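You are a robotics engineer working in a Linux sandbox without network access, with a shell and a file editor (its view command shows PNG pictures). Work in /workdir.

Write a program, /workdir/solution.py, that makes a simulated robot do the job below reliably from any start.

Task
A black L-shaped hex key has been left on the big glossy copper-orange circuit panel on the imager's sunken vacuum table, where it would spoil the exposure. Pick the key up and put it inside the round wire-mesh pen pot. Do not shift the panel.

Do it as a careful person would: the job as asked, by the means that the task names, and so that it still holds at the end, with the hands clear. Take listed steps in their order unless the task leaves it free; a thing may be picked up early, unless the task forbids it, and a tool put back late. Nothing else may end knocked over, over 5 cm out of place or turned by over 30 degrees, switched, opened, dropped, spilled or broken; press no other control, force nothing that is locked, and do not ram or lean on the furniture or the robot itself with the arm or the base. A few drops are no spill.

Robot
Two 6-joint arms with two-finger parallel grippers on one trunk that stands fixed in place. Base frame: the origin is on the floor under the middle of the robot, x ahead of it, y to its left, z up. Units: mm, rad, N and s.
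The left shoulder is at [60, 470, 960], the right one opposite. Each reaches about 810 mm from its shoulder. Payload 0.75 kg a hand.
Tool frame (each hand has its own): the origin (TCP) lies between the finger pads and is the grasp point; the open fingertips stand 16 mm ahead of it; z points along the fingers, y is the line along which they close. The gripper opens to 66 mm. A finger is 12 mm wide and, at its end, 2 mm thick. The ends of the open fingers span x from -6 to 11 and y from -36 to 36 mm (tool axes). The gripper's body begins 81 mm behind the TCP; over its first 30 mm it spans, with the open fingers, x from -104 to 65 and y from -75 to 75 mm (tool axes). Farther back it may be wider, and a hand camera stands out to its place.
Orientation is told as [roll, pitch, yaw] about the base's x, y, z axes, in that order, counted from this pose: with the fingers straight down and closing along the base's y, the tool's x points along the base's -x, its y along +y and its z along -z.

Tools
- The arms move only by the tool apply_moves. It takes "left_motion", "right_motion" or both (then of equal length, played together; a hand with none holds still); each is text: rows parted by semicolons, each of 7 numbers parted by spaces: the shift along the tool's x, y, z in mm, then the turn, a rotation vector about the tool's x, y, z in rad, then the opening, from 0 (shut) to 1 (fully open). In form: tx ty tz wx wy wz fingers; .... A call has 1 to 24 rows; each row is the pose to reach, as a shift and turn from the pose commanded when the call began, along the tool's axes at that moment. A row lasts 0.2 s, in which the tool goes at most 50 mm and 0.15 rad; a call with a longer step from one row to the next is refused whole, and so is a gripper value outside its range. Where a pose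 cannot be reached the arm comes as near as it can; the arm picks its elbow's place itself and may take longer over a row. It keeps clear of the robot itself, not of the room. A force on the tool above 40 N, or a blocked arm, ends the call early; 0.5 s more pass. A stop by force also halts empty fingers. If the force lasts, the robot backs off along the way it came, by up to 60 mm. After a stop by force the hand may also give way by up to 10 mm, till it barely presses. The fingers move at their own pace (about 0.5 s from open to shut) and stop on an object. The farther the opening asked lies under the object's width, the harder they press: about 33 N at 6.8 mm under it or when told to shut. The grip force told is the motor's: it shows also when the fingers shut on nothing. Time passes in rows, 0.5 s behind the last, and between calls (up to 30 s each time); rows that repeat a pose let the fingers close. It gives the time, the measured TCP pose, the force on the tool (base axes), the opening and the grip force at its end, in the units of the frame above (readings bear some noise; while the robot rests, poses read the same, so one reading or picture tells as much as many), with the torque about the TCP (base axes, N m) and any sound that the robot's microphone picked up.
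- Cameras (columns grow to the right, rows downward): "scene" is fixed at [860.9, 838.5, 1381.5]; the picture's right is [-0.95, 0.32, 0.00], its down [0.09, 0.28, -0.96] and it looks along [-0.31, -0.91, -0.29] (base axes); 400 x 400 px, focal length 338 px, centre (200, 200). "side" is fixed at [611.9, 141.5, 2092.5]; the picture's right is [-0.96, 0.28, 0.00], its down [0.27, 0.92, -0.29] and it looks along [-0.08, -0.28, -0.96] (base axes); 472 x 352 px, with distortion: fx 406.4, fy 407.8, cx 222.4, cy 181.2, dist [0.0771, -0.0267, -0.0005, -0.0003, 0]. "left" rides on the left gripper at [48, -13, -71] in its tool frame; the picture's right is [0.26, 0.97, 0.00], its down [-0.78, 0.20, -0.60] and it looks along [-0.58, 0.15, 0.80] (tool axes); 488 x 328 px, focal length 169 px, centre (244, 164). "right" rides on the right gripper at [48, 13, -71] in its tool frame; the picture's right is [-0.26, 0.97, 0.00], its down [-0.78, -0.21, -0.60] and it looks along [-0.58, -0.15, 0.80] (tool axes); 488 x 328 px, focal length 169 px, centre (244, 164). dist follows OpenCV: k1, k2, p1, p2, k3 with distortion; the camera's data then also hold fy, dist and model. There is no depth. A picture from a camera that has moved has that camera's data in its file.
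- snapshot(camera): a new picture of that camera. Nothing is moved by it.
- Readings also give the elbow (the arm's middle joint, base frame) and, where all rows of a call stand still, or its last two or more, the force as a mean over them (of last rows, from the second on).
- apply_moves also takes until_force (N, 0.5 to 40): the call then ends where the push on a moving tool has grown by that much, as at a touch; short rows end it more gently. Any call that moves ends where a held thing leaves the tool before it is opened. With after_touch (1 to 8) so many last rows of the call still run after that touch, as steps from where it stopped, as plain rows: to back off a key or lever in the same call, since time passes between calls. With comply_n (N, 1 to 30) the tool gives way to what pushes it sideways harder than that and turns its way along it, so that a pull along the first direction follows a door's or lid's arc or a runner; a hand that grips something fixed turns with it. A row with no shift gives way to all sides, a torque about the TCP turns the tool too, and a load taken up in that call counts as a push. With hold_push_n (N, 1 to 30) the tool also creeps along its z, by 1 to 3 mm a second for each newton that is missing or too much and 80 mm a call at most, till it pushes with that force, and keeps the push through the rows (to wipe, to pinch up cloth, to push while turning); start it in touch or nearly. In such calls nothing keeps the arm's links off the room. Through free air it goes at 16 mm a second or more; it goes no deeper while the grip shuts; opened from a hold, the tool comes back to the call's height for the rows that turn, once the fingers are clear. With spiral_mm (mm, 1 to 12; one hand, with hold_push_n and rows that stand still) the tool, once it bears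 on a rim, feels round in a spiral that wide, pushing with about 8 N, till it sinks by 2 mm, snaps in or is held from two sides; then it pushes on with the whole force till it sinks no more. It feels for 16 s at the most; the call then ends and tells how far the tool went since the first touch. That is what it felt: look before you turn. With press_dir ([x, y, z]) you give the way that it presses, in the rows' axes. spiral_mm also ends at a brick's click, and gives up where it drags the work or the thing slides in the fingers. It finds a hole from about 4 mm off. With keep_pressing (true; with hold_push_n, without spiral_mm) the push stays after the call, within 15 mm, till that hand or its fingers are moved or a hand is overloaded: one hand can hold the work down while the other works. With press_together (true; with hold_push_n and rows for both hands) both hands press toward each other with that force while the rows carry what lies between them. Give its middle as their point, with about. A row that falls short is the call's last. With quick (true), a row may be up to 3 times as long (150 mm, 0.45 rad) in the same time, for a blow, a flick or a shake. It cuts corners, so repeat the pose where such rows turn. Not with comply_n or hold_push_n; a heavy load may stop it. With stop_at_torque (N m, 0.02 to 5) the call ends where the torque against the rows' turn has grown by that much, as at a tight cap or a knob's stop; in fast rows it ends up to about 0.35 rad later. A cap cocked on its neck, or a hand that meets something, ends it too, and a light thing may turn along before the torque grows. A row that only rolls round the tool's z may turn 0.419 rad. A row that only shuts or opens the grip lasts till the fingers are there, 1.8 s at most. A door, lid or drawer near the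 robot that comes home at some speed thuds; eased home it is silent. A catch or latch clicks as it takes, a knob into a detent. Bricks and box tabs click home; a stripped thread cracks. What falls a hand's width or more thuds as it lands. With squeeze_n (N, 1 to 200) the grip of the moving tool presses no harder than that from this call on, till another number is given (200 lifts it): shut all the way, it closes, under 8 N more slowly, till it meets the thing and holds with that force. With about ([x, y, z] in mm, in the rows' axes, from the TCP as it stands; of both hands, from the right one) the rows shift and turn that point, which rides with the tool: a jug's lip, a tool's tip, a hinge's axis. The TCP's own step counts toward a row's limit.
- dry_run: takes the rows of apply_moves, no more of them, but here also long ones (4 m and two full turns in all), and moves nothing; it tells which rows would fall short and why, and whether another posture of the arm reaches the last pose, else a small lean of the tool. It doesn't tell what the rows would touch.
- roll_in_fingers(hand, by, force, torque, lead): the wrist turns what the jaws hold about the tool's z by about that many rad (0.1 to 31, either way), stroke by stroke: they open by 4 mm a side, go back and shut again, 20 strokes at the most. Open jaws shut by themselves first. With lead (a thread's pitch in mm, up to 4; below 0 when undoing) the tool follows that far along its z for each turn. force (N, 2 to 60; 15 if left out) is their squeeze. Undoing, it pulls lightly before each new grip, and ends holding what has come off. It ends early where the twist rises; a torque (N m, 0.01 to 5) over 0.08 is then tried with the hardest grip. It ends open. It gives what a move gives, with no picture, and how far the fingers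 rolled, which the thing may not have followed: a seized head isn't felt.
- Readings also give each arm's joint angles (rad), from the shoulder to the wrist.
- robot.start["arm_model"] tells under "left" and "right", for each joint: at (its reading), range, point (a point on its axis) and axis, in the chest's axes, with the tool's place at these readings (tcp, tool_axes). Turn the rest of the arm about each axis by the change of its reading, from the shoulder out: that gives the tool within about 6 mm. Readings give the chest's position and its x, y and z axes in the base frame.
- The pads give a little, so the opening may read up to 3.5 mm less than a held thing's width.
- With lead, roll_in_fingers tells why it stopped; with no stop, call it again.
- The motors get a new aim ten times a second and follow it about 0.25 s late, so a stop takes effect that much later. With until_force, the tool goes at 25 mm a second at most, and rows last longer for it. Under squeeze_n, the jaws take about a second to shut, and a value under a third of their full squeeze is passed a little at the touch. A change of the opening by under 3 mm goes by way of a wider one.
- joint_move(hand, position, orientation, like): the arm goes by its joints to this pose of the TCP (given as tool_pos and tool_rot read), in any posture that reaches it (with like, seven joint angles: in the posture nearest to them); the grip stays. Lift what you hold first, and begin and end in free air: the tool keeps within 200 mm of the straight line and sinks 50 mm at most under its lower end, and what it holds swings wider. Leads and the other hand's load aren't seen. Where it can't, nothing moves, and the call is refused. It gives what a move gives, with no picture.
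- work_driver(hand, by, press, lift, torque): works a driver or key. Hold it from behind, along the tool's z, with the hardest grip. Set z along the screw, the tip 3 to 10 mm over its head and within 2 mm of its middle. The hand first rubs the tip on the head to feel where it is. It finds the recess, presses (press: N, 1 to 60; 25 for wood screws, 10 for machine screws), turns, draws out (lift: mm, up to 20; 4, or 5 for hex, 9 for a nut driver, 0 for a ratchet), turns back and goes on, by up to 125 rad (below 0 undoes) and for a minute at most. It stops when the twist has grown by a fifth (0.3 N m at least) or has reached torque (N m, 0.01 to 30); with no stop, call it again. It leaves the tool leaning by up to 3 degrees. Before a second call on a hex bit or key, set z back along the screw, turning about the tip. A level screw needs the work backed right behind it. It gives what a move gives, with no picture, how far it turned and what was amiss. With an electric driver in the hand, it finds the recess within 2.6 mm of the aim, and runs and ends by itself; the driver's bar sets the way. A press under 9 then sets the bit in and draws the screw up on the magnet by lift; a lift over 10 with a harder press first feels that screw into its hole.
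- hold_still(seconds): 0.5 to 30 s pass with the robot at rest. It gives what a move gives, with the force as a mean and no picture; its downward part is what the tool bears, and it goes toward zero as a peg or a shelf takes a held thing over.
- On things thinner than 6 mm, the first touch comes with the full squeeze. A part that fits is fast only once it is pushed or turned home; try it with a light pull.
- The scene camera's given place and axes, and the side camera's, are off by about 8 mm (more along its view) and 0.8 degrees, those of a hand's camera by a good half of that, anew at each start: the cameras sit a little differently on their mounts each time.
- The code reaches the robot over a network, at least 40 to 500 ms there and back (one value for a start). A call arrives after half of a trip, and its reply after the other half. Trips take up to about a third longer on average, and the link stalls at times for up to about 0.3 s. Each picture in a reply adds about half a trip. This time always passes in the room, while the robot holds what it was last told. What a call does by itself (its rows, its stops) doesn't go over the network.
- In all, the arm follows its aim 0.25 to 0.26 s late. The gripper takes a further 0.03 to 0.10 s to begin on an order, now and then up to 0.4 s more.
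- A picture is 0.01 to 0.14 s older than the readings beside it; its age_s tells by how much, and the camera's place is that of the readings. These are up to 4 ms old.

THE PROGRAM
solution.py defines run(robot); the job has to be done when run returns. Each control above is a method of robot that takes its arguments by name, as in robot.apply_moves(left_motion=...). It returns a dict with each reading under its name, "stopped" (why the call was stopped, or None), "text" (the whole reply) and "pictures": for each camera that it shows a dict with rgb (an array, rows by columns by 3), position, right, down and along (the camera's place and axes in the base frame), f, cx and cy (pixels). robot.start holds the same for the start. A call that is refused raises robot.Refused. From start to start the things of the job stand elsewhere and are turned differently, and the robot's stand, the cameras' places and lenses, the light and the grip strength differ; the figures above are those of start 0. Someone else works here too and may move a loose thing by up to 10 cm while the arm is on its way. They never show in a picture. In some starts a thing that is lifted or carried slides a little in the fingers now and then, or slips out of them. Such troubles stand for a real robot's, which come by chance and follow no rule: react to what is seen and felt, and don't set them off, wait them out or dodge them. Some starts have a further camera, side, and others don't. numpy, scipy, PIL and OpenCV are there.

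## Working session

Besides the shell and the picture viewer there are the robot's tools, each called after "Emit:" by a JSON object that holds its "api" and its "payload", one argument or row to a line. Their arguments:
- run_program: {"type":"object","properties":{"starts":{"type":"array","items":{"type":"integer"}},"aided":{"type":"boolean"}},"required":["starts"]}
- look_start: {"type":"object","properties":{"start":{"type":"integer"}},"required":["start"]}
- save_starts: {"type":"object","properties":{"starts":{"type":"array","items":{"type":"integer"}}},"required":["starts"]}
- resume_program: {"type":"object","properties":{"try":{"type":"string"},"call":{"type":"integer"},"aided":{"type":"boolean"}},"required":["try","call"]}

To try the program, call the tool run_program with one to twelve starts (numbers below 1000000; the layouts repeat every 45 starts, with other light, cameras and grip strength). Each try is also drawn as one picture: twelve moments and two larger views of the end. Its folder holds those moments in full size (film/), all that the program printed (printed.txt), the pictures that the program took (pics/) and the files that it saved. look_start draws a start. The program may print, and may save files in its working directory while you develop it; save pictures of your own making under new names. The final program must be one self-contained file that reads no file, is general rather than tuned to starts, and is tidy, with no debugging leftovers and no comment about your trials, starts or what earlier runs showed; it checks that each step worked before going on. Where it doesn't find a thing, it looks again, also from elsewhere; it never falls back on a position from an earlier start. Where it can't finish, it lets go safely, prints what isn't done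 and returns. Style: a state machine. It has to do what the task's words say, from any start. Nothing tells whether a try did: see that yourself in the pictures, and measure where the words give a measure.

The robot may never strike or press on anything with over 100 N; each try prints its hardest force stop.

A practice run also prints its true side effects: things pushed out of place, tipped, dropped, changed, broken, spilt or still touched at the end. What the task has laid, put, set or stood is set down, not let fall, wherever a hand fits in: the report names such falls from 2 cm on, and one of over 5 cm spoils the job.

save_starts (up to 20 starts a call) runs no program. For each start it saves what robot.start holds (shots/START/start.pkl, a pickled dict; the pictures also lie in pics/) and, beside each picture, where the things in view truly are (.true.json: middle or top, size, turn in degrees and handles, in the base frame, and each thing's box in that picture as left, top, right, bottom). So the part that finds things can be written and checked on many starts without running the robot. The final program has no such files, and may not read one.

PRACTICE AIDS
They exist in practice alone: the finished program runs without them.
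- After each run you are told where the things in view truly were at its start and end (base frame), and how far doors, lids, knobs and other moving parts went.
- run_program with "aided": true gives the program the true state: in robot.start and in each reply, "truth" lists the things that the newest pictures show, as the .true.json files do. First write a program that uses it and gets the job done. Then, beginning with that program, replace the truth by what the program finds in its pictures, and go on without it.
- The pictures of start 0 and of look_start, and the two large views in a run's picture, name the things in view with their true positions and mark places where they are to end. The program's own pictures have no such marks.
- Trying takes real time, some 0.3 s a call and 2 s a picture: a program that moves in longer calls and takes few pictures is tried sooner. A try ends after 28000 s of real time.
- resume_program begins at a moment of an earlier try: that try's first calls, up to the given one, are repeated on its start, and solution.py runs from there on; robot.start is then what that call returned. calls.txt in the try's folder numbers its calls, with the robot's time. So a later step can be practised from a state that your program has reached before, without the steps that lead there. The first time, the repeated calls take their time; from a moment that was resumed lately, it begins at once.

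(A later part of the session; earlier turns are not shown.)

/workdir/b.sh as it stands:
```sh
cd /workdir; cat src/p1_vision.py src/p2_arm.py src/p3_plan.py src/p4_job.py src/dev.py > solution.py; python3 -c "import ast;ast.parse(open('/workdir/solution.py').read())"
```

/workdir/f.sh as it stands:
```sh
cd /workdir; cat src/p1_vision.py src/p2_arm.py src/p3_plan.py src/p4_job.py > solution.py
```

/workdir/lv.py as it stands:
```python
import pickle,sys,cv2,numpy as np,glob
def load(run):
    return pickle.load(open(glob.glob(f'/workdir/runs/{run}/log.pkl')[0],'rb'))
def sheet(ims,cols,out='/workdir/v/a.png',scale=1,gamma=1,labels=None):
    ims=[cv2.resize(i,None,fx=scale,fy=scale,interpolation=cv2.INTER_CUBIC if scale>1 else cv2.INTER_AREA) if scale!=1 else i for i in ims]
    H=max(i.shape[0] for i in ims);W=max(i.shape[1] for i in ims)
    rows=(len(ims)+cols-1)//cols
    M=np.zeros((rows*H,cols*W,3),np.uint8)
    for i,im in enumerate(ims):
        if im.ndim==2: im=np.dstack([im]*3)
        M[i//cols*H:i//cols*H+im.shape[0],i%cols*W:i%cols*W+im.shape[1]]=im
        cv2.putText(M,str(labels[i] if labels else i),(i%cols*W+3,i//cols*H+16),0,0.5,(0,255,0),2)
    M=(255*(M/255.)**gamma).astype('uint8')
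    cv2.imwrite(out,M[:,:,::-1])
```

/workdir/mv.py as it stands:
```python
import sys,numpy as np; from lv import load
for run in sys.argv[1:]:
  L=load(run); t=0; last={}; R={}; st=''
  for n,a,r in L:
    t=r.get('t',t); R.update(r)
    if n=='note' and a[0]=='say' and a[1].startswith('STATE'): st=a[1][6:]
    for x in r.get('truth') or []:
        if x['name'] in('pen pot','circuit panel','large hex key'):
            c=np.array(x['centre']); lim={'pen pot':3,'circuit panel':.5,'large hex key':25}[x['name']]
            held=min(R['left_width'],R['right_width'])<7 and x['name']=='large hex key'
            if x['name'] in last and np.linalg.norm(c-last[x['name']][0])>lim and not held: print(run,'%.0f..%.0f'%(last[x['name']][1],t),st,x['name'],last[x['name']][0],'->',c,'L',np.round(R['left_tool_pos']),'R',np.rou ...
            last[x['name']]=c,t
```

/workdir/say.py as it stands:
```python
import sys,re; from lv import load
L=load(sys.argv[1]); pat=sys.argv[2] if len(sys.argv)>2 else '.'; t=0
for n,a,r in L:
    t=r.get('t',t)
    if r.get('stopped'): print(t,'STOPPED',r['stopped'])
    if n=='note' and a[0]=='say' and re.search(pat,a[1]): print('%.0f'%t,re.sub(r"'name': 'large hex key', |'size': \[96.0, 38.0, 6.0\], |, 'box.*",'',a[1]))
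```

```bash
cd /workdir && cat src/p2_arm.py src/p3_plan.py; cat src/dev.py
```

```text
# ---------------------------------------------------------------------------- the arms

FINGERS_DOWN = np.diag([-1.0, 1.0, -1.0])
EMPTY_WIDTH = 1.5


def leaning(azimuth, lean):
    """Tool axes with the fingers leaning towards an azimuth and the camera underneath."""
    return turn(UP * azimuth) @ turn([0, -lean, 0]) @ FINGERS_DOWN


class Blocked(Exception):
    """A move could not be made as planned."""


class Slipped(Exception):
    """The key has left the fingers."""


class Arm:
    """One arm. Poses are those of the fingertips (TIP), with the tool's true axes."""

    def __init__(self, robot, name):
        self.robot, self.name = robot, name
        self.sign = 1 if name == "left" else -1
        start = self.reading = robot.start
        model = start["arm_model"][name]
        points = np.array(model["point"])
        self.shoulder = start["chest position"] + points[1] @ np.array(start["chest axes"])
        self.links = np.linalg.norm(np.diff([*points[[1, 3, 5]], model["tcp"]], axis=0), axis=1)
        self.tilt = np.eye(3)           # true axes = tilt @ axes as read
        self.aim_tcp, self.aim_axes = self.read_pose()
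        self.opening = 1.0
        self.holding = False
        camera = View(start["pictures"][name])
        self.drawn_mount = self.mount = (camera.position - self.aim_tcp) @ self.aim_axes
        self.camera_axes = self.aim_axes.T @ camera.axes
        self.brightest = start["pictures"][name]["rgb"]     # of all pictures with open fingers
        self.last_look = None

    def read_pose(self):
        axes = Rotation.from_euler("xyz", self.reading[self.name + "_tool_rot"]).as_matrix()
        return np.array(self.reading[self.name + "_tool_pos"], float), axes @ FINGERS_DOWN

    @property
    def tip(self):
        tcp, axes = self.read_pose()
        return tcp + axes @ TIP

    @property
    def axes(self):
        return self.tilt @ self.read_pose()[1]

    @property
    def aim(self):
        return self.aim_tcp + self.aim_axes @ TIP

    @property
    def width(self):
        return self.reading[self.name + "_width"]

    @property
    def support(self):
        return self.reading[self.name + "_contact_force"][2]

    def joints(self, tcp, axes):
        """Base yaw, upper arm and forearm pitch and the three wrist angles; NaN out of reach."""
        upper, fore, hand = self.links
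        x, y, z = axes.T
        wrist = tcp - hand * z - self.shoulder
        span = np.linalg.norm(wrist, axis=-1)
        span = np.where((200 < span) & (span < upper + fore - 1), span, np.nan)
        yaw = np.arctan2(wrist[..., 1], wrist[..., 0])
        pitch = np.arccos(wrist[..., 2] / span)
        lift = pitch - np.arccos((span ** 2 + upper ** 2 - fore ** 2) / (2 * span * upper))
        dip = pitch + np.arccos((span ** 2 + fore ** 2 - upper ** 2) / (2 * span * fore))
        sin, cos = np.sin(dip)[..., None], np.cos(dip)[..., None]
        ahead, below = heading(yaw) * sin + UP * cos, heading(yaw) * cos - UP * sin
        return np.stack([yaw, lift, dip, np.arctan2(heading(yaw + np.pi / 2) @ z, below @ z),
                         np.arccos((ahead @ z).clip(-1, 1)), np.arctan2(ahead @ y, -ahead @ x)], -1)

    def ease(self, tip, axes):
        """How far (rad) poses keep the arm from its limits; below zero they are out of reach."""
        read = self.tilt.T @ axes
        q = np.moveaxis(self.joints(tip - read @ TIP, read), -1, 0)
        spare = np.min([q[2] - q[1] - 0.4, 1.38 - q[1], 2.2 - abs(q[3]), q[4] - 0.2, 2.15 - q[4],
                        2.95 - abs(q[5])], axis=0)
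        return np.nan_to_num(spare, nan=-1.0)

    def path(self, tip, axes, speed):
        """Tool poses on a straight line, turning the way that the wrist's joints allow."""
        axes = self.tilt.T @ axes
        tcp = tip - axes @ TIP
        q0, q1 = self.joints(self.aim_tcp, self.aim_axes), self.joints(tcp, axes)
        if np.isnan(q1).any():
            raise Blocked("the pose is out of the %s arm's reach" % self.name)
        share = np.linspace(0, 1, 41)[:, None]
        if np.isnan(q0).any() or np.abs(q1 - q0).max() < 0.3:
            turns = self.aim_axes @ turn(share * rotvec(self.aim_axes.T @ axes))
        else:
            q = q0 + share * (q1 - q0)
            turns = (Rotation.from_euler("ZY", q[:, [0, 2]])
                     * Rotation.from_euler("ZYZ", q[:, 3:])).as_matrix()
        swing = np.linalg.norm(rotvec(turns[:-1].transpose(0, 2, 1) @ turns[1:]), axis=1).max() * 40
        count = int(np.ceil(max(np.linalg.norm(tcp - self.aim_tcp) / speed,
                                swing / min(0.1, speed / 150), 1)))
        steps = np.ones(count) if count < 3 else np.r_[0.5, np.ones(count - 1), 0.5]
        shares = np.cumsum(steps) / steps.sum()
        blend = Slerp(share[:, 0], Rotation.from_matrix(turns))
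        return [(self.aim + s * (tip - self.aim) - m @ TIP, m)
                for s, m in zip(shares, blend(shares.clip(0, 1)).as_matrix())]

    def play(self, poses):
        for first in range(0, len(poses), 24):
            batch = poses[first:first + 24]
            rows = [np.r_[(tcp - self.aim_tcp) @ self.aim_axes, rotvec(self.aim_axes.T @ axes),
                          self.opening] for tcp, axes in batch]
            motion = "; ".join(" ".join("%.5f" % v for v in row) for row in rows)
            self.reading = self.robot.apply_moves(**{self.name + "_motion": motion})
            self.aim_tcp, self.aim_axes = batch[-1]
            stopped = self.reading["stopped"] or ""
            if stopped:
                self.aim_tcp, self.aim_axes = self.read_pose()
            if "left the tool" in stopped or self.holding and self.width < EMPTY_WIDTH:
                raise Slipped
            if stopped:
                raise Blocked(stopped)

    def move(self, tip, axes=None, speed=30.0):
        """Moves the aim, by speed mm a row. The soft arm comes to rest near it."""
        axes = self.tilt @ self.aim_axes if axes is None else axes
        self.play(self.path(np.array(tip, float), axes, speed))

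    def set_opening(self, width):
        self.opening = min(width / FULL_WIDTH, 1.0)
        self.play([(self.aim_tcp, self.aim_axes)] * 3)

    def look(self, yaw):
        """A new view of the hand's camera, placed by its true mount and the room's edges."""
        picture = self.robot.snapshot(camera=self.name)["pictures"][self.name]
        if self.width > FULL_WIDTH - 0.5:
            self.calibrate_mount(picture)
        view = View(picture)
        view.position, view.axes = self.mount, self.camera_axes
        for side in (-1, 1):
            for solid in (FINGER, CARRIAGE):
                view.hide((solid + [0, max(self.width, 0) / 2, 0]) * [1, side, 1])
        tcp, read = self.read_pose()
        doubt = 0.05
        if self.last_look is not None:
            moved = (np.linalg.norm(tcp - self.last_look[0]) / 400
                     + np.linalg.norm(rotvec(self.last_look[1].T @ read)))
            doubt = min(doubt, 0.02 + 0.06 * moved)
        self.last_look = tcp, read
        view.axes = self.tilt @ read @ self.camera_axes
        change = tilt_error(view, yaw, doubt)
        self.tilt, view.axes = change @ self.tilt, change @ view.axes
        view.position = self.tip + self.axes @ (self.mount - TIP)
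        return view

    def calibrate_mount(self, picture):
        self.brightest = np.maximum(self.brightest, picture["rgb"])
        view = View(dict(picture, rgb=self.brightest))
        view.position, view.axes = self.drawn_mount, self.camera_axes
        mount = mount_from_fingertips(view)
        if mount is not None:
            self.mount = mount


# ---------------------------------------------------------------------------- planning

GRASP_WIDTH, SNUG_WIDTH, RELEASE_WIDTH = 34.0, 8.5, 12.0
UPRIGHT_LEAN = np.radians(45)       # of the hand that will turn the key upright
CARRY_Z = COUNTER_Z + 35
VIEW_Z = COUNTER_Z + POT_HEIGHT + 50
SAFE_Z = COUNTER_Z + POT_HEIGHT + 90
MIN_EASE = 0.1
# Where to pinch (on the long leg or not, how far from the bend), and how awkward that is.
LIFTING_GRIPS = {(True, 32): 0.0, (False, 22): 0.0, (True, 17): 0.7, (True, 55): 0.7, (True, 80): 1.2}


def fingers(width):
    """Points along the fingers' edges, from the fingertips, in tool axes."""
    edges = np.linspace(FINGER[:4], FINGER[4:], 23).reshape(-1, 3) + [0, width / 2, 0]
    return np.vstack([edges, edges * [1, -1, 1]]) - TIP


OPEN_FINGERS = fingers(GRASP_WIDTH)[::9]
HAND = np.vstack([BODY - TIP, OPEN_FINGERS])


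class Counter:
    """The pale counter top: a strip in front of the sunken bed, and a wide part left of it."""
    CELL = 5.0

    def __init__(self, views):
        """Sets the edges so that they enclose what the views show as pale, and little else."""
        self.ground = ground_grid(WORKSPACE, self.CELL, COUNTER_Z)
        votes, seen = np.zeros((2,) + self.ground.shape[:2])
        for view in views:
            green = sample(view.green, view.project(self.ground))
            ray = view.position - self.ground
            shown = np.isfinite(green) & (unit(ray)[..., 2] > 0.4)
            if shown.sum() > 50:
                weight = shown / np.linalg.norm(ray, axis=-1)
                pale = green > 0.8 * np.percentile(green[shown], 90)
                votes += weight * (pale - 0.5)
                seen += weight
        within = (votes / seen.clip(1e-9))[::-1].cumsum(0)[::-1].cumsum(1)
        darkest = np.minimum.accumulate(np.minimum.accumulate(within[::-1], 0)[::-1], 1)
        narrowest = int(70 / self.CELL)
        worth = within[:-narrowest, narrowest:] - darkest[narrowest:, :-narrowest]
        i, j = np.unravel_index(worth.argmax(), worth.shape)
        beds = within[i + narrowest:, :j + 1]
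        k, m = np.unravel_index(beds.argmin(), beds.shape)
        half = np.array([-0.5, 0.5]) * self.CELL
        self.corner = self.ground[i, j + narrowest, :2] + half          # front left
        self.bed_corner = self.ground[i + narrowest + k, m, :2] + half

    def from_brink(self, points):
        """How far points lie inside the station's outer edges."""
        return ((points[..., :2] - self.corner) * [1, -1]).min(-1)

    def from_bed(self, points):
        """How far points lie outside the bed; negative in it."""
        out = (points[..., :2] - self.bed_corner) * [-1, 1]
        return np.linalg.norm(out.clip(0), axis=-1) + out.max(-1).clip(max=0)

    def margin(self, points):
        return np.minimum(self.from_brink(points), self.from_bed(points))

    def inland(self, points):
        """The points, moved to the strip's middle line, or well onto the wide part."""
        middle = (self.corner[0] + self.bed_corner[0]) / 2 + 5
        beyond = (points[..., 1] - self.bed_corner[1]).clip(0)
        x = points[..., 0].clip(middle + np.minimum(beyond / 2, 30), middle + 2 * beyond)
        return np.stack([x, points[..., 1], points[..., 2]], -1)

    def at_bed_frame(self, points):
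        """Whether any of the points lies by the bed's frame, whose dark gaps look like a key."""
        return bool((abs(self.from_bed(points) + 20) < 25).any())

    def level(self, points):
        return np.where(self.from_bed(points) < 0, PANEL_Z, COUNTER_Z)


@dataclass
class Grasp:
    """A pinch across one leg, with the fingers leaning along that leg."""
    arm: Arm
    on_long_leg: bool
    place: float        # along the leg, from the bend
    towards: int        # 1: the fingers point at the leg's free end; -1: at the bend
    lean: float
    skew: float = 0.0   # how far the closing fingers will swing the key round
    upright: bool = False

    def leg(self, key):
        return key.long_way if self.on_long_leg else key.short_way

    def gripped(self, key):
        """The key as it lies once the fingers have closed on it."""
        swung = replace(key, yaw=key.yaw + self.skew)
        return replace(swung, bend=key.bend + (self.leg(key) - self.leg(swung)) * self.place)

    def pose(self, key):
        key = self.gripped(key)
        way = self.leg(key) * self.towards
        slope = np.tan(self.lean)
        pad_middle = (min(12 * np.cos(self.lean), 3 / slope) - 3 * slope) / 2
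        tip = key.bend + self.leg(key) * self.place - way * pad_middle - UP * KEY_RADIUS
        return tip, leaning(np.arctan2(way[1], way[0]), self.lean)

    def stations(self, key):
        """The fingertips' places on the way in, from which the camera sees the key."""
        tip, axes = self.pose(key)
        return [tip - 70 * axes[:, 2] + UP * 35, tip - 30 * axes[:, 2] + UP * 15, tip]

    def freedom(self, way, axes, pot):
        """From 1 where reach and room by the pot are ample to 0 where the hand cannot pass."""
        hand = HAND @ axes.T
        gap = pot.gap(way[..., None, :] + hand[hand[:, 2] < 175])
        return np.minimum(self.arm.ease(way, axes) / 0.35, (gap - 12) / 40).min(0)

    def comfort(self, key, pot, counter):
        """Likewise for taking the key or laying it down, which needs footing and headroom too."""
        tip, axes = self.pose(key)
        freedom = self.freedom(np.stack(self.stations(key) + [tip + UP * 60]), axes, pot)
        hand = HAND @ axes.T
        sunken = counter.level(key.middle).max() < COUNTER_Z
        low = tip[..., None, :] + (hand if sunken else hand[:len(BODY)])
        over_counter = low[..., 2] - tip[..., None, 2] - sunken * (COUNTER_Z - PANEL_Z)
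        headroom = np.maximum(over_counter, -counter.margin(low)).min(-1)
        footing = counter.margin(tip) * (-1 if sunken else 1)
        return np.min([freedom, (headroom - 8) / 12, footing / 15], axis=0).clip(-1, 1)


def upright_grasps(arm):
    return [Grasp(arm, True, UPRIGHT_GRIP, -1, UPRIGHT_LEAN + np.radians(more), skew, True)
            for skew in (0, -0.15, 0.15) for more in (0, -6, 5)]


def lifting_grasps(arms, key):
    return [Grasp(arm, on_long_leg, place, towards, lean, skew) for arm in arms
            for on_long_leg, place in LIFTING_GRIPS if on_long_leg or key.side for towards in (1, -1)
            for lean in np.radians(np.arange(19, 53, 3)) for skew in (0, -0.2, 0.2, -0.4, 0.4)]


def relay_places(key, taker, pot, counter):
    """For each turn of the key, the safe places on the counter, with their comfort.

    With a taker, only those from which that arm can turn the key upright.
    """
    spots = counter.ground[::2, ::2].reshape(-1, 3) + UP * KEY_RADIUS
    spots = spots[(counter.margin(spots) > 10) & (np.linalg.norm(spots - pot.base, axis=1) < 500)]
    for swing in np.radians(np.arange(-180, 180, 10)):
        laid = Key(spots, key.yaw + swing, key.side)
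        points = laid.points()
        comfort = np.min([(counter.from_brink(points).min(-1) - 5) / 45,
                          counter.from_bed(points).min(-1) / 22, (pot.gap(points) - 25) / 60], axis=0)
        for slack in (-0.08, 0.08):
            live = comfort > 0
            if taker and live.any():
                askew = Key(spots[live], laid.yaw + slack, key.side)
                comfort[live] = np.minimum(comfort[live],
                                           upright_grasps(taker)[0].comfort(askew, pot, counter))
        if (comfort > 0).any():
            yield replace(laid, bend=spots[comfort > 0]), comfort[comfort > 0]


def plan_relay(grasps, key, taker, pot, counter):
    """The best of these grasps and the key as it is to be laid on the counter, or None."""
    def awkwardness(grasp):
        return LIFTING_GRIPS[grasp.on_long_leg, grasp.place] + 0.4 * grasp.lean + 2 * abs(grasp.skew)

    places = list(relay_places(key, taker, pot, counter))
    best, best_worth = None, 0.0
    for grasp in sorted(grasps, key=awkwardness):
        needed = best_worth * np.exp(awkwardness(grasp))
        at_start = grasp.comfort(key, pot, counter) if needed < 1 else 0.0
        if at_start <= needed:
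            continue
        held, hold = grasp.gripped(key), replace(grasp, skew=0.0)
        for laid, comfort in places:
            swing, shifts = laid.yaw - held.yaw, (laid.bend - held.bend) * [1, 1, 0]
            merit = comfort * np.exp(-awkwardness(grasp) - 0.05 * abs(swing)
                                     - np.linalg.norm(shifts, axis=1) / 2000)
            worth = merit * at_start
            for to_go in (0.0, 0.33, 0.67):
                live = worth > best_worth
                if not live.any():
                    break
                carried = Key((laid.bend - to_go * shifts)[live], laid.yaw - to_go * swing, key.side)
                tips, axes = hold.pose(carried)
                there = (hold.freedom(tips[None] + UP * 35, axes, pot) if to_go
                         else hold.comfort(carried, pot, counter))
                worth[live] = np.minimum(worth[live], merit[live] * there)
            if worth.max() > best_worth:
                best, best_worth = (grasp, replace(laid, bend=laid.bend[worth.argmax()])), worth.max()
    return best


def stand_offset(axes, load):
    """The fingertips' offset from the pot's base with the key standing on its floor,
    and the room that then remains to the wall."""
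    key, hand = load @ axes.T, fingers(RELEASE_WIDTH) @ axes.T
    height = POT_FLOOR + KEY_RADIUS - key[:, 2].min()
    inside = hand[hand[:, 2] + height < POT_HEIGHT + 2]
    rounded = (key[:, None] + KEY_RADIUS * heading(np.arange(8) * np.pi / 4)).reshape(-1, 3)
    (x, y), radius = cv2.minEnclosingCircle(np.vstack([rounded, inside])[:, :2].astype(np.float32))
    return np.array([-x, -y, height]), POT_RADIUS - 1.5 - radius


def over_mouth(axes, load, pot, height):
    """The fingertips' place with the key's short leg centred at this height over the rim."""
    foot = load[[0, -1]] @ axes.T
    return pot.mouth + UP * (height + KEY_RADIUS - foot[:, 2].min()) - foot.mean(0) * [1, 1, 0]


def sighting_place(arm, axes, load, pot):
    """A place short of the pot from which the camera sees it past the fingertips."""
    sight = axes @ (TIP - arm.mount)
    near_edge = pot.base - POT_RADIUS * unit(axes[:, 0] * [1, 1, 0])
    return near_edge + sight * (over_mouth(axes, load, pot, 40) - near_edge)[2] / sight[2]


def low_way(arm, load, tip, axes, pot, counter):
    """Tool poses that take the held key to a pose, low and clear of the counter's edges,
    so that it would neither fall far nor off the counter."""
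    tcps, reads = (np.array(part) for part in zip(*arm.path(tip, axes, 15)))
    rows = np.arange(len(tcps))
    points = (tcps + reads @ TIP)[:, None] + np.vstack([HAND, load]) @ (arm.tilt @ reads).transpose(0, 2, 1)
    middles = points[:, len(HAND):].mean(1)
    leeway = 10 * np.minimum(rows + 1, rows[::-1])[:, None]
    aside = gaussian_filter1d(counter.inland(middles) - middles, 2, 0).clip(-leeway, leeway)
    by_pot = np.linalg.norm((points + aside[:, None] - pot.base)[..., :2], axis=-1) < POT_RADIUS + 40
    heights = tcps[:, 2] + (np.where(by_pot, pot.mouth[2] + 48, COUNTER_Z + 40) - points[..., 2]).max(1)
    heights[-1] = tcps[-1, 2]
    heights = (heights - 12 * abs(rows[:, None] - rows)).max(1).clip(arm.aim_tcp[2])
    lift = [(np.r_[arm.aim_tcp[:2], z], arm.aim_axes) for z in np.arange(arm.aim_tcp[2], heights[0], 12)]
    return lift[1:] + list(zip(np.c_[(tcps + aside)[:, :2], heights], reads))


def carrying_way(arm, load, tip, axes, pot, counter):
    """A low way to a pose by the pot. Where there is room, the key turns upright before it rises."""
    def bearing(point):
        return np.arctan2(*(point - arm.shoulder)[1::-1])

    for share in np.linspace(0.8, 0.0, 5):
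        middle = counter.inland(arm.aim + share * (tip - arm.aim))
        for swing in np.array([1.0, 0.5, 1.5, 0.0]) * (bearing(middle) - bearing(tip)):
            upright = turn(UP * swing) @ axes
            key = load @ upright.T
            place = np.r_[(middle - key.mean(0))[:2], COUNTER_Z + 40 - key[:, 2].min()]
            if arm.ease(place, upright) < MIN_EASE or pot.gap(place + HAND @ upright.T) < 45:
                continue
            turning, turned = low_way(arm, load, place, upright, pot, counter), copy(arm)
            turned.aim_tcp, turned.aim_axes = turning[-1]
            way = turning + low_way(turned, load, tip, axes, pot, counter)
            if (all((tcp + read @ TIP)[2] < place[2] + 15 for tcp, read in turning)
                    and all(arm.ease(tcp + read @ TIP, arm.tilt @ read) > -0.1 for tcp, read in way)):
                return way
    return low_way(arm, load, tip, axes, pot, counter)


def plan_insertion(arm, load, pot, counter):
    """The hand's axes over the pot and inside it, or None.

    Where the pot is far, the hand comes in flatter and rights itself on the way down.
    """
    best, best_worth = None, -25.0
    wrist_now = arm.joints(arm.aim_tcp, arm.aim_axes)[5]
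    x, _, z = load[0] - load[5]
    leans, rolls = np.arctan2(-x, z) + np.radians(np.arange(-25, 12, 4)), np.radians(np.arange(-18, 19, 6))
    shapes = [(lean, roll) + stand_offset(turn([roll, 0, 0]) @ leaning(0, -lean), load)
              for lean in leans for roll in rolls]
    for lean, roll, offset, room in sorted(shapes, key=lambda shape: -shape[3]):
        for azimuth in np.radians(np.arange(0, 360, 10)):
            spin = turn(UP * azimuth)
            tip, inside = pot.base + spin @ offset, spin @ turn([roll, 0, 0]) @ leaning(0, -lean)
            for flatter in (0.0, 0.15, 0.3, 0.45):
                worth = min(room, 12) - 12 * flatter
                if worth <= best_worth or arm.ease(tip, inside) < MIN_EASE:
                    break
                above = inside @ turn([0, flatter, 0])
                way = np.array([over_mouth(above, load, pot, 45), sighting_place(arm, above, load, pot)])
                ease = min(arm.ease(way, above).min(), arm.ease(tip + UP * 20, inside))
                twist = abs(arm.joints(tip - inside @ TIP, inside)[5] - wrist_now)
                worth -= (50 * max(0.3 - ease, 0) + 0.7 * np.nan_to_num(twist)
                          + 0.04 * (80 - counter.margin(way[1]).clip(-40, 80)))
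                if ease > 0 and worth > best_worth:
                    best, best_worth = (above, inside), worth
    return best


def viewing_pose(arm, point, swing, steep):
    """A pose above the pot's height from which the fingers leave the point in view, or None."""
    away = point - arm.shoulder
    leans = np.radians([25, 32, 39, 46, 53, 60, 18, 11, 4])
    for lean in np.sort(leans) if steep else leans:
        axes = leaning(np.arctan2(away[1], away[0]) + swing, lean)
        sight, camera = axes @ unit(np.array([-0.2, 0, 1])), axes @ (arm.mount - TIP)
        distance = max(240, (point[2] - camera[2] - VIEW_Z) / sight[2])
        tip = point - distance * sight - camera
        if arm.ease(tip, axes) > 0.2:
            return tip, axes
    return None


def way_up(arm, tip, axes, height):
    """Places from the tip up to a height, drawn inward where the arm would not reach them."""
    inward = np.arange(0, 200, 5)[:, None] * unit((arm.shoulder - tip) * [1, 1, 0])
    count = int(np.ceil((height - tip[2]) / 70))
    lines = [np.r_[tip[:2], z] + inward for z in np.linspace(tip[2], height, max(count, 0) + 1)[1:]]
    places = [line[np.argmax(arm.ease(line, axes) > MIN_EASE)] for line in lines]
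    upright = sum(np.allclose(place[:2], tip[:2]) for place in places)
    return places[max(upright - 1, 0):]


def likeliest_places(sightings):
    """The places of things seen in several views, those with the most support first."""
    places = np.array([thing.middle for thing in sightings]).reshape(-1, 3)
    scores = np.array([max(thing.score, 0.0) for thing in sightings])
    near = np.linalg.norm((places[:, None] - places)[..., :2], axis=-1) < 50
    while scores.any():
        group = near[(near @ scores ** 2 * (scores > 0)).argmax()] & (scores > 0)
        yield np.average(places[group], 0, scores[group] ** 2)
        scores[group] = 0


import pickle as _pk, time as _tm, traceback as _tb
_LOG = []
def _note(*a): _LOG.append(('note', a, {}))
def _say(*a): _note('say', ' '.join(str(np.round(x, 2)) if isinstance(x, (float, np.ndarray, np.floating)) else str(x) for x in a))
class _Spy:
    def __init__(s, robot):
        s._r = robot; s.start = robot.start; s.Refused = robot.Refused; _LOG.append(('start', {}, robot.start))
    def __getattr__(s, name):
        def call(**kw):
            r = getattr(s._r, name)(**kw); _LOG.append((name, kw, r)); return r
        return call
def _truth(name):
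    for _, _, r in _LOG[::-1]:
        for x in r.get('truth') or []:
            if x['name'] == name: return x
def _wrap(owner, name, after, before=None):
    f = owner[name] if isinstance(owner, dict) else getattr(owner, name)
    static = not isinstance(owner, dict) and isinstance(owner.__dict__[name], staticmethod)
    def g(*a, **k):
        if before: before(*a)
        t = _tm.process_time()
        try: r = f(*a, **k)
        except Exception as e:
            _say('EXC', name, repr(e)[:200]); raise
        if after: after(r, _tm.process_time() - t, *a)
        return r
    g.__name__ = name
    if isinstance(owner, dict): owner[name] = g
    else: setattr(owner, name, staticmethod(g) if static else g)
def _kd(k): return '%s %.0f %+d s%.2f' % (k.bend.round(), np.degrees(k.yaw) % 360, k.side, k.score)
def _pd(p): return '%s s%.2f' % (p.base.round(), p.score)
def _kt():
    t = _truth('large hex key')
    return t and 'TRUE %s yaw %s tilt %s' % (t['centre'], t['yaw'], t['tilt'])
def _install():
    G = globals()
    for n in 'survey find_pot find_key choose_grasp approach pinch lay_down carry_to_pot sight_pot sight_load stand_in_pot check put_back recover'.split():
        _wrap(Job, n, None, lambda *a, n=n: _say('STATE', n))
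    _wrap(Arm, 'look', lambda v, t, arm, yaw: _note('view', arm.name, v.position, v.axes, arm.tip, arm.width, arm.mount, arm.tilt, arm.axes, arm.holding))
    def sk(r, t, view, box, *a):
        _say('search_key %.1fs' % t, 'wide' if box[1] - box[0] > 400 else 'near', '|'.join(_kd(k) for k in r))
        if box[1] - box[0] < 400 and r: _note('key', r[0].bend, r[0].yaw, r[0].side, r[0].score)
    _wrap(G, 'search_key', sk)
    def sp(r, t, view, box, *a):
        _say('search_pot %.1fs' % t, 'wide' if box[1] - box[0] > 400 else 'near', '|'.join(_pd(k) for k in r))
        if box[1] - box[0] < 400 and r: _note('pot', r[0].base, r[0].score)
    _wrap(G, 'search_pot', sp)
    def rk(k, t, job, *a): _say('refit', _kd(k), _kt()); _note('key', k.bend, k.yaw, k.side, k.score)
    _wrap(Job, 'refit_key', rk)
    def fp(p, t, view, guess, *a):
        _say('fit_pot', _pd(p), 'rim', p.score, _kt()); _note('pot', p.base, p.score)
    _wrap(G, 'fit_rim', fp)
    _wrap(G, 'swing_in_fingers', lambda r, t, *a: _say('swing', r, _kt()))
    _wrap(G, 'key_in_pot', lambda r, t, *a: _say('key_in_pot', r, _kt()))
    _wrap(G, 'plan_relay', lambda r, t, *a: _say('relay %.1fs' % t, r and _kd(r[1])))
    def pi(r, t, arm, load, pot, counter):
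        _say('insertion %.1fs' % t, r and ('leans', [round(np.degrees(np.arccos(-m[2, 2]))) for m in r], 'room', round(stand_offset(r[1], load)[1], 1))); _note('load', load)
    _wrap(G, 'plan_insertion', pi)
    def cg(r, t, job):
        g = job.grasp; _say('grasp', g.arm.name, 'LS'[not g.on_long_leg] + '%d' % g.place, g.towards, round(np.degrees(g.lean)), g.skew, g.upright, 'comfort', g.comfort(job.key, job.pot, job.counter)); _note('corners', job.counter.corner, job.counter.bed_corner)
    _wrap(Job, 'choose_grasp', cg)
    _p = []
    _wrap(Job, 'close_in', lambda r, t, arm, p: _say('lifted', arm.tip - _p[-1]), lambda arm, p: _p.append(arm.tip))
    _wrap(Job, 'touch_down', lambda r, t, arm, tip, d: _say('touched', arm.tip - tip, 'F', arm.reading[arm.name + '_contact_force']))
_run = run
def run(robot):
    np.set_printoptions(precision=1, suppress=True, linewidth=200)
    _install()
    try: _run(_Spy(robot))
    except Exception: _say('CRASH', _tb.format_exc()); raise
    finally: _pk.dump(_LOG, open('log.pkl', 'wb'))
```

```bash
cd /workdir && cp -r src src_v6 && bash b.sh
```

```text
(no output)
```

Emit:
{"api": "run_program", "payload": {
  "starts": [140,112,60,185],
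  "aided": true
}}

```text
start 140: the program ran to its end; ended at 221 s after 136 calls; force stops 0; side effects: none; picture: runs/031_start140/film.png
truly, at the start (base frame, mm): large hex key middle [551.0, -130.0, 878.0], turned -90.0 degrees; pen pot middle [508.0, 82.0, 950.0], turned -97.0 degrees; circuit panel middle [695.0, -260.0, 874.0], turned -90.0 degrees
truly, at the end (base frame, mm): large hex key middle [509.0, 63.0, 953.0], turned 117.0 degrees; pen pot middle [507.0, 83.0, 950.0], turned -98.0 degrees; circuit panel middle [695.0, -260.0, 874.0], turned -90.0 degrees; cordless mouse middle [398.0, -770.0, 920.0], turned -96.0 degrees; hard mouse mat middle [405.0, -797.0, 901.0], turned -89.0 degrees; vacuum switch middle [300.0, -720.0, 801.0], turned to 0.0 degrees (shut 0.0, open 90.0)
truly, parts that move: vacuum switch turns from 0 (shut) to 90 (open) degrees: 0 at the start, 0 to 0 on the way, 0 at the end; vacuum table slides from 0 (shut) to 760 (open) mm: 0 at the start, 0 to 0 on the way, 0 at the end
The hex key stands in the pen pot.

start 112: the program ran to its end; ended at 237 s after 148 calls; force stops 0; side effects: none; picture: runs/031_start112/film.png
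truly, at the start (base frame, mm): large hex key middle [547.0, -153.0, 878.0], turned -90.0 degrees; pen pot middle [348.0, 147.0, 949.0], turned 25.0 degrees; circuit panel middle [691.0, -283.0, 874.0], turned -90.0 degrees
truly, at the end (base frame, mm): large hex key middle [333.0, 141.0, 950.0], turned 45.0 degrees; pen pot middle [348.0, 147.0, 949.0], turned 25.0 degrees; circuit panel middle [691.0, -283.0, 874.0], turned -90.0 degrees; cordless mouse middle [398.0, -720.0, 920.0], turned -96.0 degrees; hard mouse mat middle [405.0, -747.0, 901.0], turned -89.0 degrees; vacuum switch middle [300.0, -670.0, 801.0], turned to 0.0 degrees (shut 0.0, open 90.0)
truly, parts that move: vacuum switch turns from 0 (shut) to 90 (open) degrees: 0 at the start, 0 to 0 on the way, 0 at the end; vacuum table slides from 0 (shut) to 760 (open) mm: 0 at the start, 0 to 0 on the way, -0 at the end
The hex key stands in the pen pot.

start 60: the program ran to its end; ended at 371 s after 290 calls; force stops 0; side effects: none; picture: runs/031_start60/film.png
truly, at the start (base frame, mm): large hex key middle [603.0, -130.0, 878.0], turned -91.0 degrees; pen pot middle [552.0, 178.0, 949.0], turned -103.0 degrees; circuit panel middle [745.0, -260.0, 874.0], turned -90.0 degrees
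truly, at the end (base frame, mm): large hex key middle [573.0, 172.0, 952.0], turned -180.0 degrees; pen pot middle [552.0, 178.0, 949.0], turned -103.0 degrees; circuit panel middle [745.0, -260.0, 874.0], turned -90.0 degrees; cordless mouse middle [448.0, -770.0, 920.0], turned -96.0 degrees
truly, parts that move: vacuum table slides from 0 (shut) to 760 (open) mm: 0 at the start, 0 to 0 on the way, 0 at the end; vacuum switch turns from 0 (shut) to 90 (open) degrees: 0 at the start, 0 to 0 on the way, 0 at the end
The hex key stands in the pen pot.

start 185: the program ran to its end; ended at 194 s after 140 calls; force stops 0; side effects: none; picture: runs/031_start185/film.png
truly, at the start (base frame, mm): large hex key middle [551.0, -130.0, 878.0], turned -90.0 degrees; pen pot middle [508.0, 82.0, 950.0], turned -97.0 degrees; circuit panel middle [695.0, -260.0, 874.0], turned -90.0 degrees; cordless mouse middle [398.0, -770.0, 920.0], turned -96.0 degrees; hard mouse mat middle [406.0, -797.0, 901.0], turned -89.0 degrees; vacuum switch middle [300.0, -720.0, 801.0], turned to 0.0 degrees (shut 0.0, open 90.0)
truly, at the end (base frame, mm): large hex key middle [510.0, 62.0, 953.0], turned 122.0 degrees; pen pot middle [508.0, 82.0, 950.0], turned -97.0 degrees; circuit panel middle [695.0, -260.0, 874.0], turned -90.0 degrees; cordless mouse middle [398.0, -770.0, 920.0], turned -96.0 degrees; hard mouse mat middle [406.0, -797.0, 901.0], turned -89.0 degrees; vacuum switch middle [300.0, -720.0, 801.0], turned to 0.0 degrees (shut 0.0, open 90.0)
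truly, parts that move: vacuum switch turns from 0 (shut) to 90 (open) degrees: 0 at the start, 0 to 0 on the way, 0 at the end; vacuum table slides from 0 (shut) to 760 (open) mm: 0 at the start, 0 to 0 on the way, 0 at the end
The hex key stands in the pen pot.
```

```bash
cd /workdir && export OMP_NUM_THREADS=1 && timeout 200 python3 summ2.py '031*' | cut -c1-260; timeout 100 python3 say.py 031_start60 'STATE|EXC|fit_pot|swing|key_in_pot' | cut -c1-170
```

```text
031_start112 236s FIND_P@16 P0.50 P0.57 FIND_K@34 |r S22 1 19 0 c1.0 .45 .43 .52 T[1.4,0.7,-3.4] .35 L[-0.4,0.5,-0.2] T[-0.7,-0.5,-1.1] .90 FIND_P@141 P0.51 |l L77 -1 45 0 c1.0 .93 .87 .86 T[0.5,-0.9,2.9] .62 P0.67 rim0.66 T[-2.3,-0.3,0.8] P0.67 area243 {}
031_start140 221s FIND_P@17 P0.73 FIND_K@30 |r S22 1 19 0 c1.0 .68 .62 .59 T[1.,-0.4,-2.6] .34 L[0.6,0.9,-0.4] T[-0.4,-0.4,-1.5] .92 FIND_P@127 P0.70 |l L77 -1 45 0 c1.0 .93 .79 .80 T[-0.3,-2.7,2.7] .59 P0.71 rim0.71 T[-0.2,-2.7,-1.8] P0.67 area399 {'pen': [-1
031_start185 194s FIND_P@11 P0.63 FIND_K@22 |r S22 1 19 0 c1.0 .46 .44 .57 T[0.9,-0.6,-3.7] .45 L[1.3,0.4,-0.,] T[1.1,-0.4,-1.7] .91 FIND_P@106 P0.62 |l L77 -1 45 0 c1.0 .92 .90 .86 T[-0.7,-0.2,1.9] .65 P0.61 rim0.77 T[0.4,0.4,3.2] P0.65 area357 {}
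031_start60 371s FIND_P@14 P0.86 FIND_K@24 |r S22 1 28 0 c1.0 .64 .43 .45 T[0.4,1.9,-0.8] .14 L[-1.,-1.1,-0.1] EXC pinch Blocked('the fingers did not close on the key') RECOVE@78 FIND_K@84 |r S22 1 19 0 c1.0 .61 .51 .37 T[0.1,-0.6,-2.4] .45 L[-0.,1.,0.3] T[0.3
0 STATE survey
14 STATE find_pot
24 STATE find_key
46 STATE choose_grasp
46 STATE approach
58 STATE pinch
78 EXC pinch Blocked('the fingers did not close on the key')
78 STATE recover
84 STATE find_key
95 STATE choose_grasp
95 STATE approach
108 STATE pinch
133 STATE lay_down
152 STATE find_pot
160 STATE choose_grasp
160 STATE approach
171 STATE pinch
183 EXC pinch Slipped()
183 STATE recover
186 STATE find_key
197 STATE choose_grasp
197 STATE approach
213 STATE pinch
228 STATE carry_to_pot
231.4 STOPPED stopped in row 15 (left hand): the held thing left the tool; the commanded pose is now the measured one
231 EXC carry_to_pot Slipped()
231 STATE recover
233 STATE find_key
240 STATE choose_grasp
240 STATE approach
256 STATE pinch
271 STATE lay_down
290 STATE find_pot
300 STATE choose_grasp
300 STATE approach
311 STATE pinch
328 STATE carry_to_pot
335 STATE sight_pot
338 STATE sight_load
341 swing 0.0 TRUE [569.0, 171.0, 1102.0] yaw 137.0 tilt 85
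341 STATE stand_in_pot
348 fit_pot [554. 176. 895.] s0.98 rim 0.98 TRUE [571.0, 169.0, 970.0] yaw 146.0 tilt 84
358 STATE check
361 key_in_pot 347 TRUE [573.0, 172.0, 952.0] yaw -180.0 tilt 78
```

```bash
cd /workdir && export OMP_NUM_THREADS=1 && timeout 100 python3 mv.py 031_start60 | cut -c1-200 | head -20; timeout 100 python3 say.py 031_start60 'refit|search_key|touched' | cut -c1-200 | head -14
```

```text
031_start60 58..59 pinch large hex key [ 581. -119.  878.] -> [524. -88. 878.] L [ 313.  471. 1172.] R [ 596. -162.  931.]
24 search_key 2.4s wide [529. -68. 875.] 4 +1 s0.22|[439.   7. 901.] 279 +1 s-0.10|[468. -86. 872.] 39 +1 s-0.12|[473. -59. 876.] 261 +1 s-0.13|[431. -62. 900.] 70 -1 s-0.37
24 search_key 2.4s wide [ 584. -178.  877.] 88 -1 s0.72|[466.  15. 877.] 355 -1 s0.04|[ 462. -472.  878.] 84 -1 s-0.08|[477. -20. 877.] 263 +1 s-0.24|[474. -19. 880.] 360 -1 s-0.45
24 search_key 2.3s wide [575. 224. 902.] 300 -1 s0.19|[728. 183. 900.] 133 +1 s0.15|[722. 224. 894.] 263 -1 s0.15|[591. 188. 901.] 310 +1 s0.14|[725. 205. 901.] 243 -1 s0.02
24 search_key 2.3s wide [ 590. -171.  876.] 91 -1 s0.85|[ 818. -373.  877.] 134 -1 s0.30|[699. 172. 903.] 125 +1 s0.10|[702. 152. 893.] 110 +1 s0.09|[694. 195. 905.] 240 -1 s0.09
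24 search_key 2.3s wide [ 589. -173.  876.] 89 -1 s0.70|[741. -14. 877.] 5 -1 s-0.14|[814.  23. 880.] 187 -1 s-0.14|[712. -13. 877.] 4 -1 s-0.18|[752.  -6. 876.] 184 -1 s-0.25
24 search_key 2.3s wide [ 591. -173.  877.] 90 -1 s0.71|[700.  16. 882.] 177 -1 s-0.12|[501.  22. 873.] 2 -1 s-0.15|[696.  -5. 877.] 184 -1 s-0.17|[704.  48. 870.] 176 +1 s-0.30
46 search_key 0.8s near [ 588. -172.  876.] 90 -1 s0.63|[474. -12. 878.] 5 +1 s0.28|[470.  27. 873.] 276 +1 s0.24|[470.  22. 875.] 3 -1 s0.24|[471.  51. 876.] 271 +1 s0.21
54 refit [ 587. -170.  884.] 89 -1 s0.64 TRUE [603.0, -130.0, 878.0] yaw -91.0 tilt 0
57 refit [ 587. -169.  882.] 91 -1 s0.43 TRUE [603.0, -130.0, 878.0] yaw -91.0 tilt 0
58 refit [ 577. -163.  882.] 91 -1 s0.45 TRUE [581.0, -119.0, 878.0] yaw -86.0 tilt 0
70 touched [ 0.4  1.9 -0.8] F [1.4, 0.8, 2.7]
70 search_key 0.8s near [ 549. -158.  879.] 60 -1 s0.29|[ 589. -148.  874.] 74 +1 s0.26|[ 525. -182.  873.] 4 -1 s0.20|[ 571. -200.  873.] 318 +1 s0.19|[660.  -8. 878.] 99 +1 s-0.00
70 refit [ 575. -173.  885.] 90 -1 s0.14 TRUE [524.0, -88.0, 878.0] yaw -78.0 tilt 0
90 search_key 0.8s near [ 522. -131.  875.] 102 -1 s0.52|[474.  -9. 875.] 5 +1 s0.32|[473.  14. 882.] 271 +1 s0.27|[471.  22. 874.] 3 -1 s0.25|[476. -14. 879.] 269 +1 s0.18
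```

```bash
cd /workdir && bash f.sh && wc -l solution.py && grep -nE "truth|pickle|open\(|_LOG|import " solution.py; python3 -m pyflakes solution.py 2>&1 | head; python3 -c "import solution; print('ok')"; md5sum solution.py
```

```text
1446 solution.py
9:from copy import copy
10:from dataclasses import dataclass, replace
12:import cv2
13:import numpy as np
14:from scipy.ndimage import gaussian_filter1d
15:from scipy.optimize import least_squares
16:from scipy.spatial.transform import Rotation, Slerp
python3.13: No module named pyflakes
ok
b22c9f4adf72c282a3284326ff83aea7  solution.py
```

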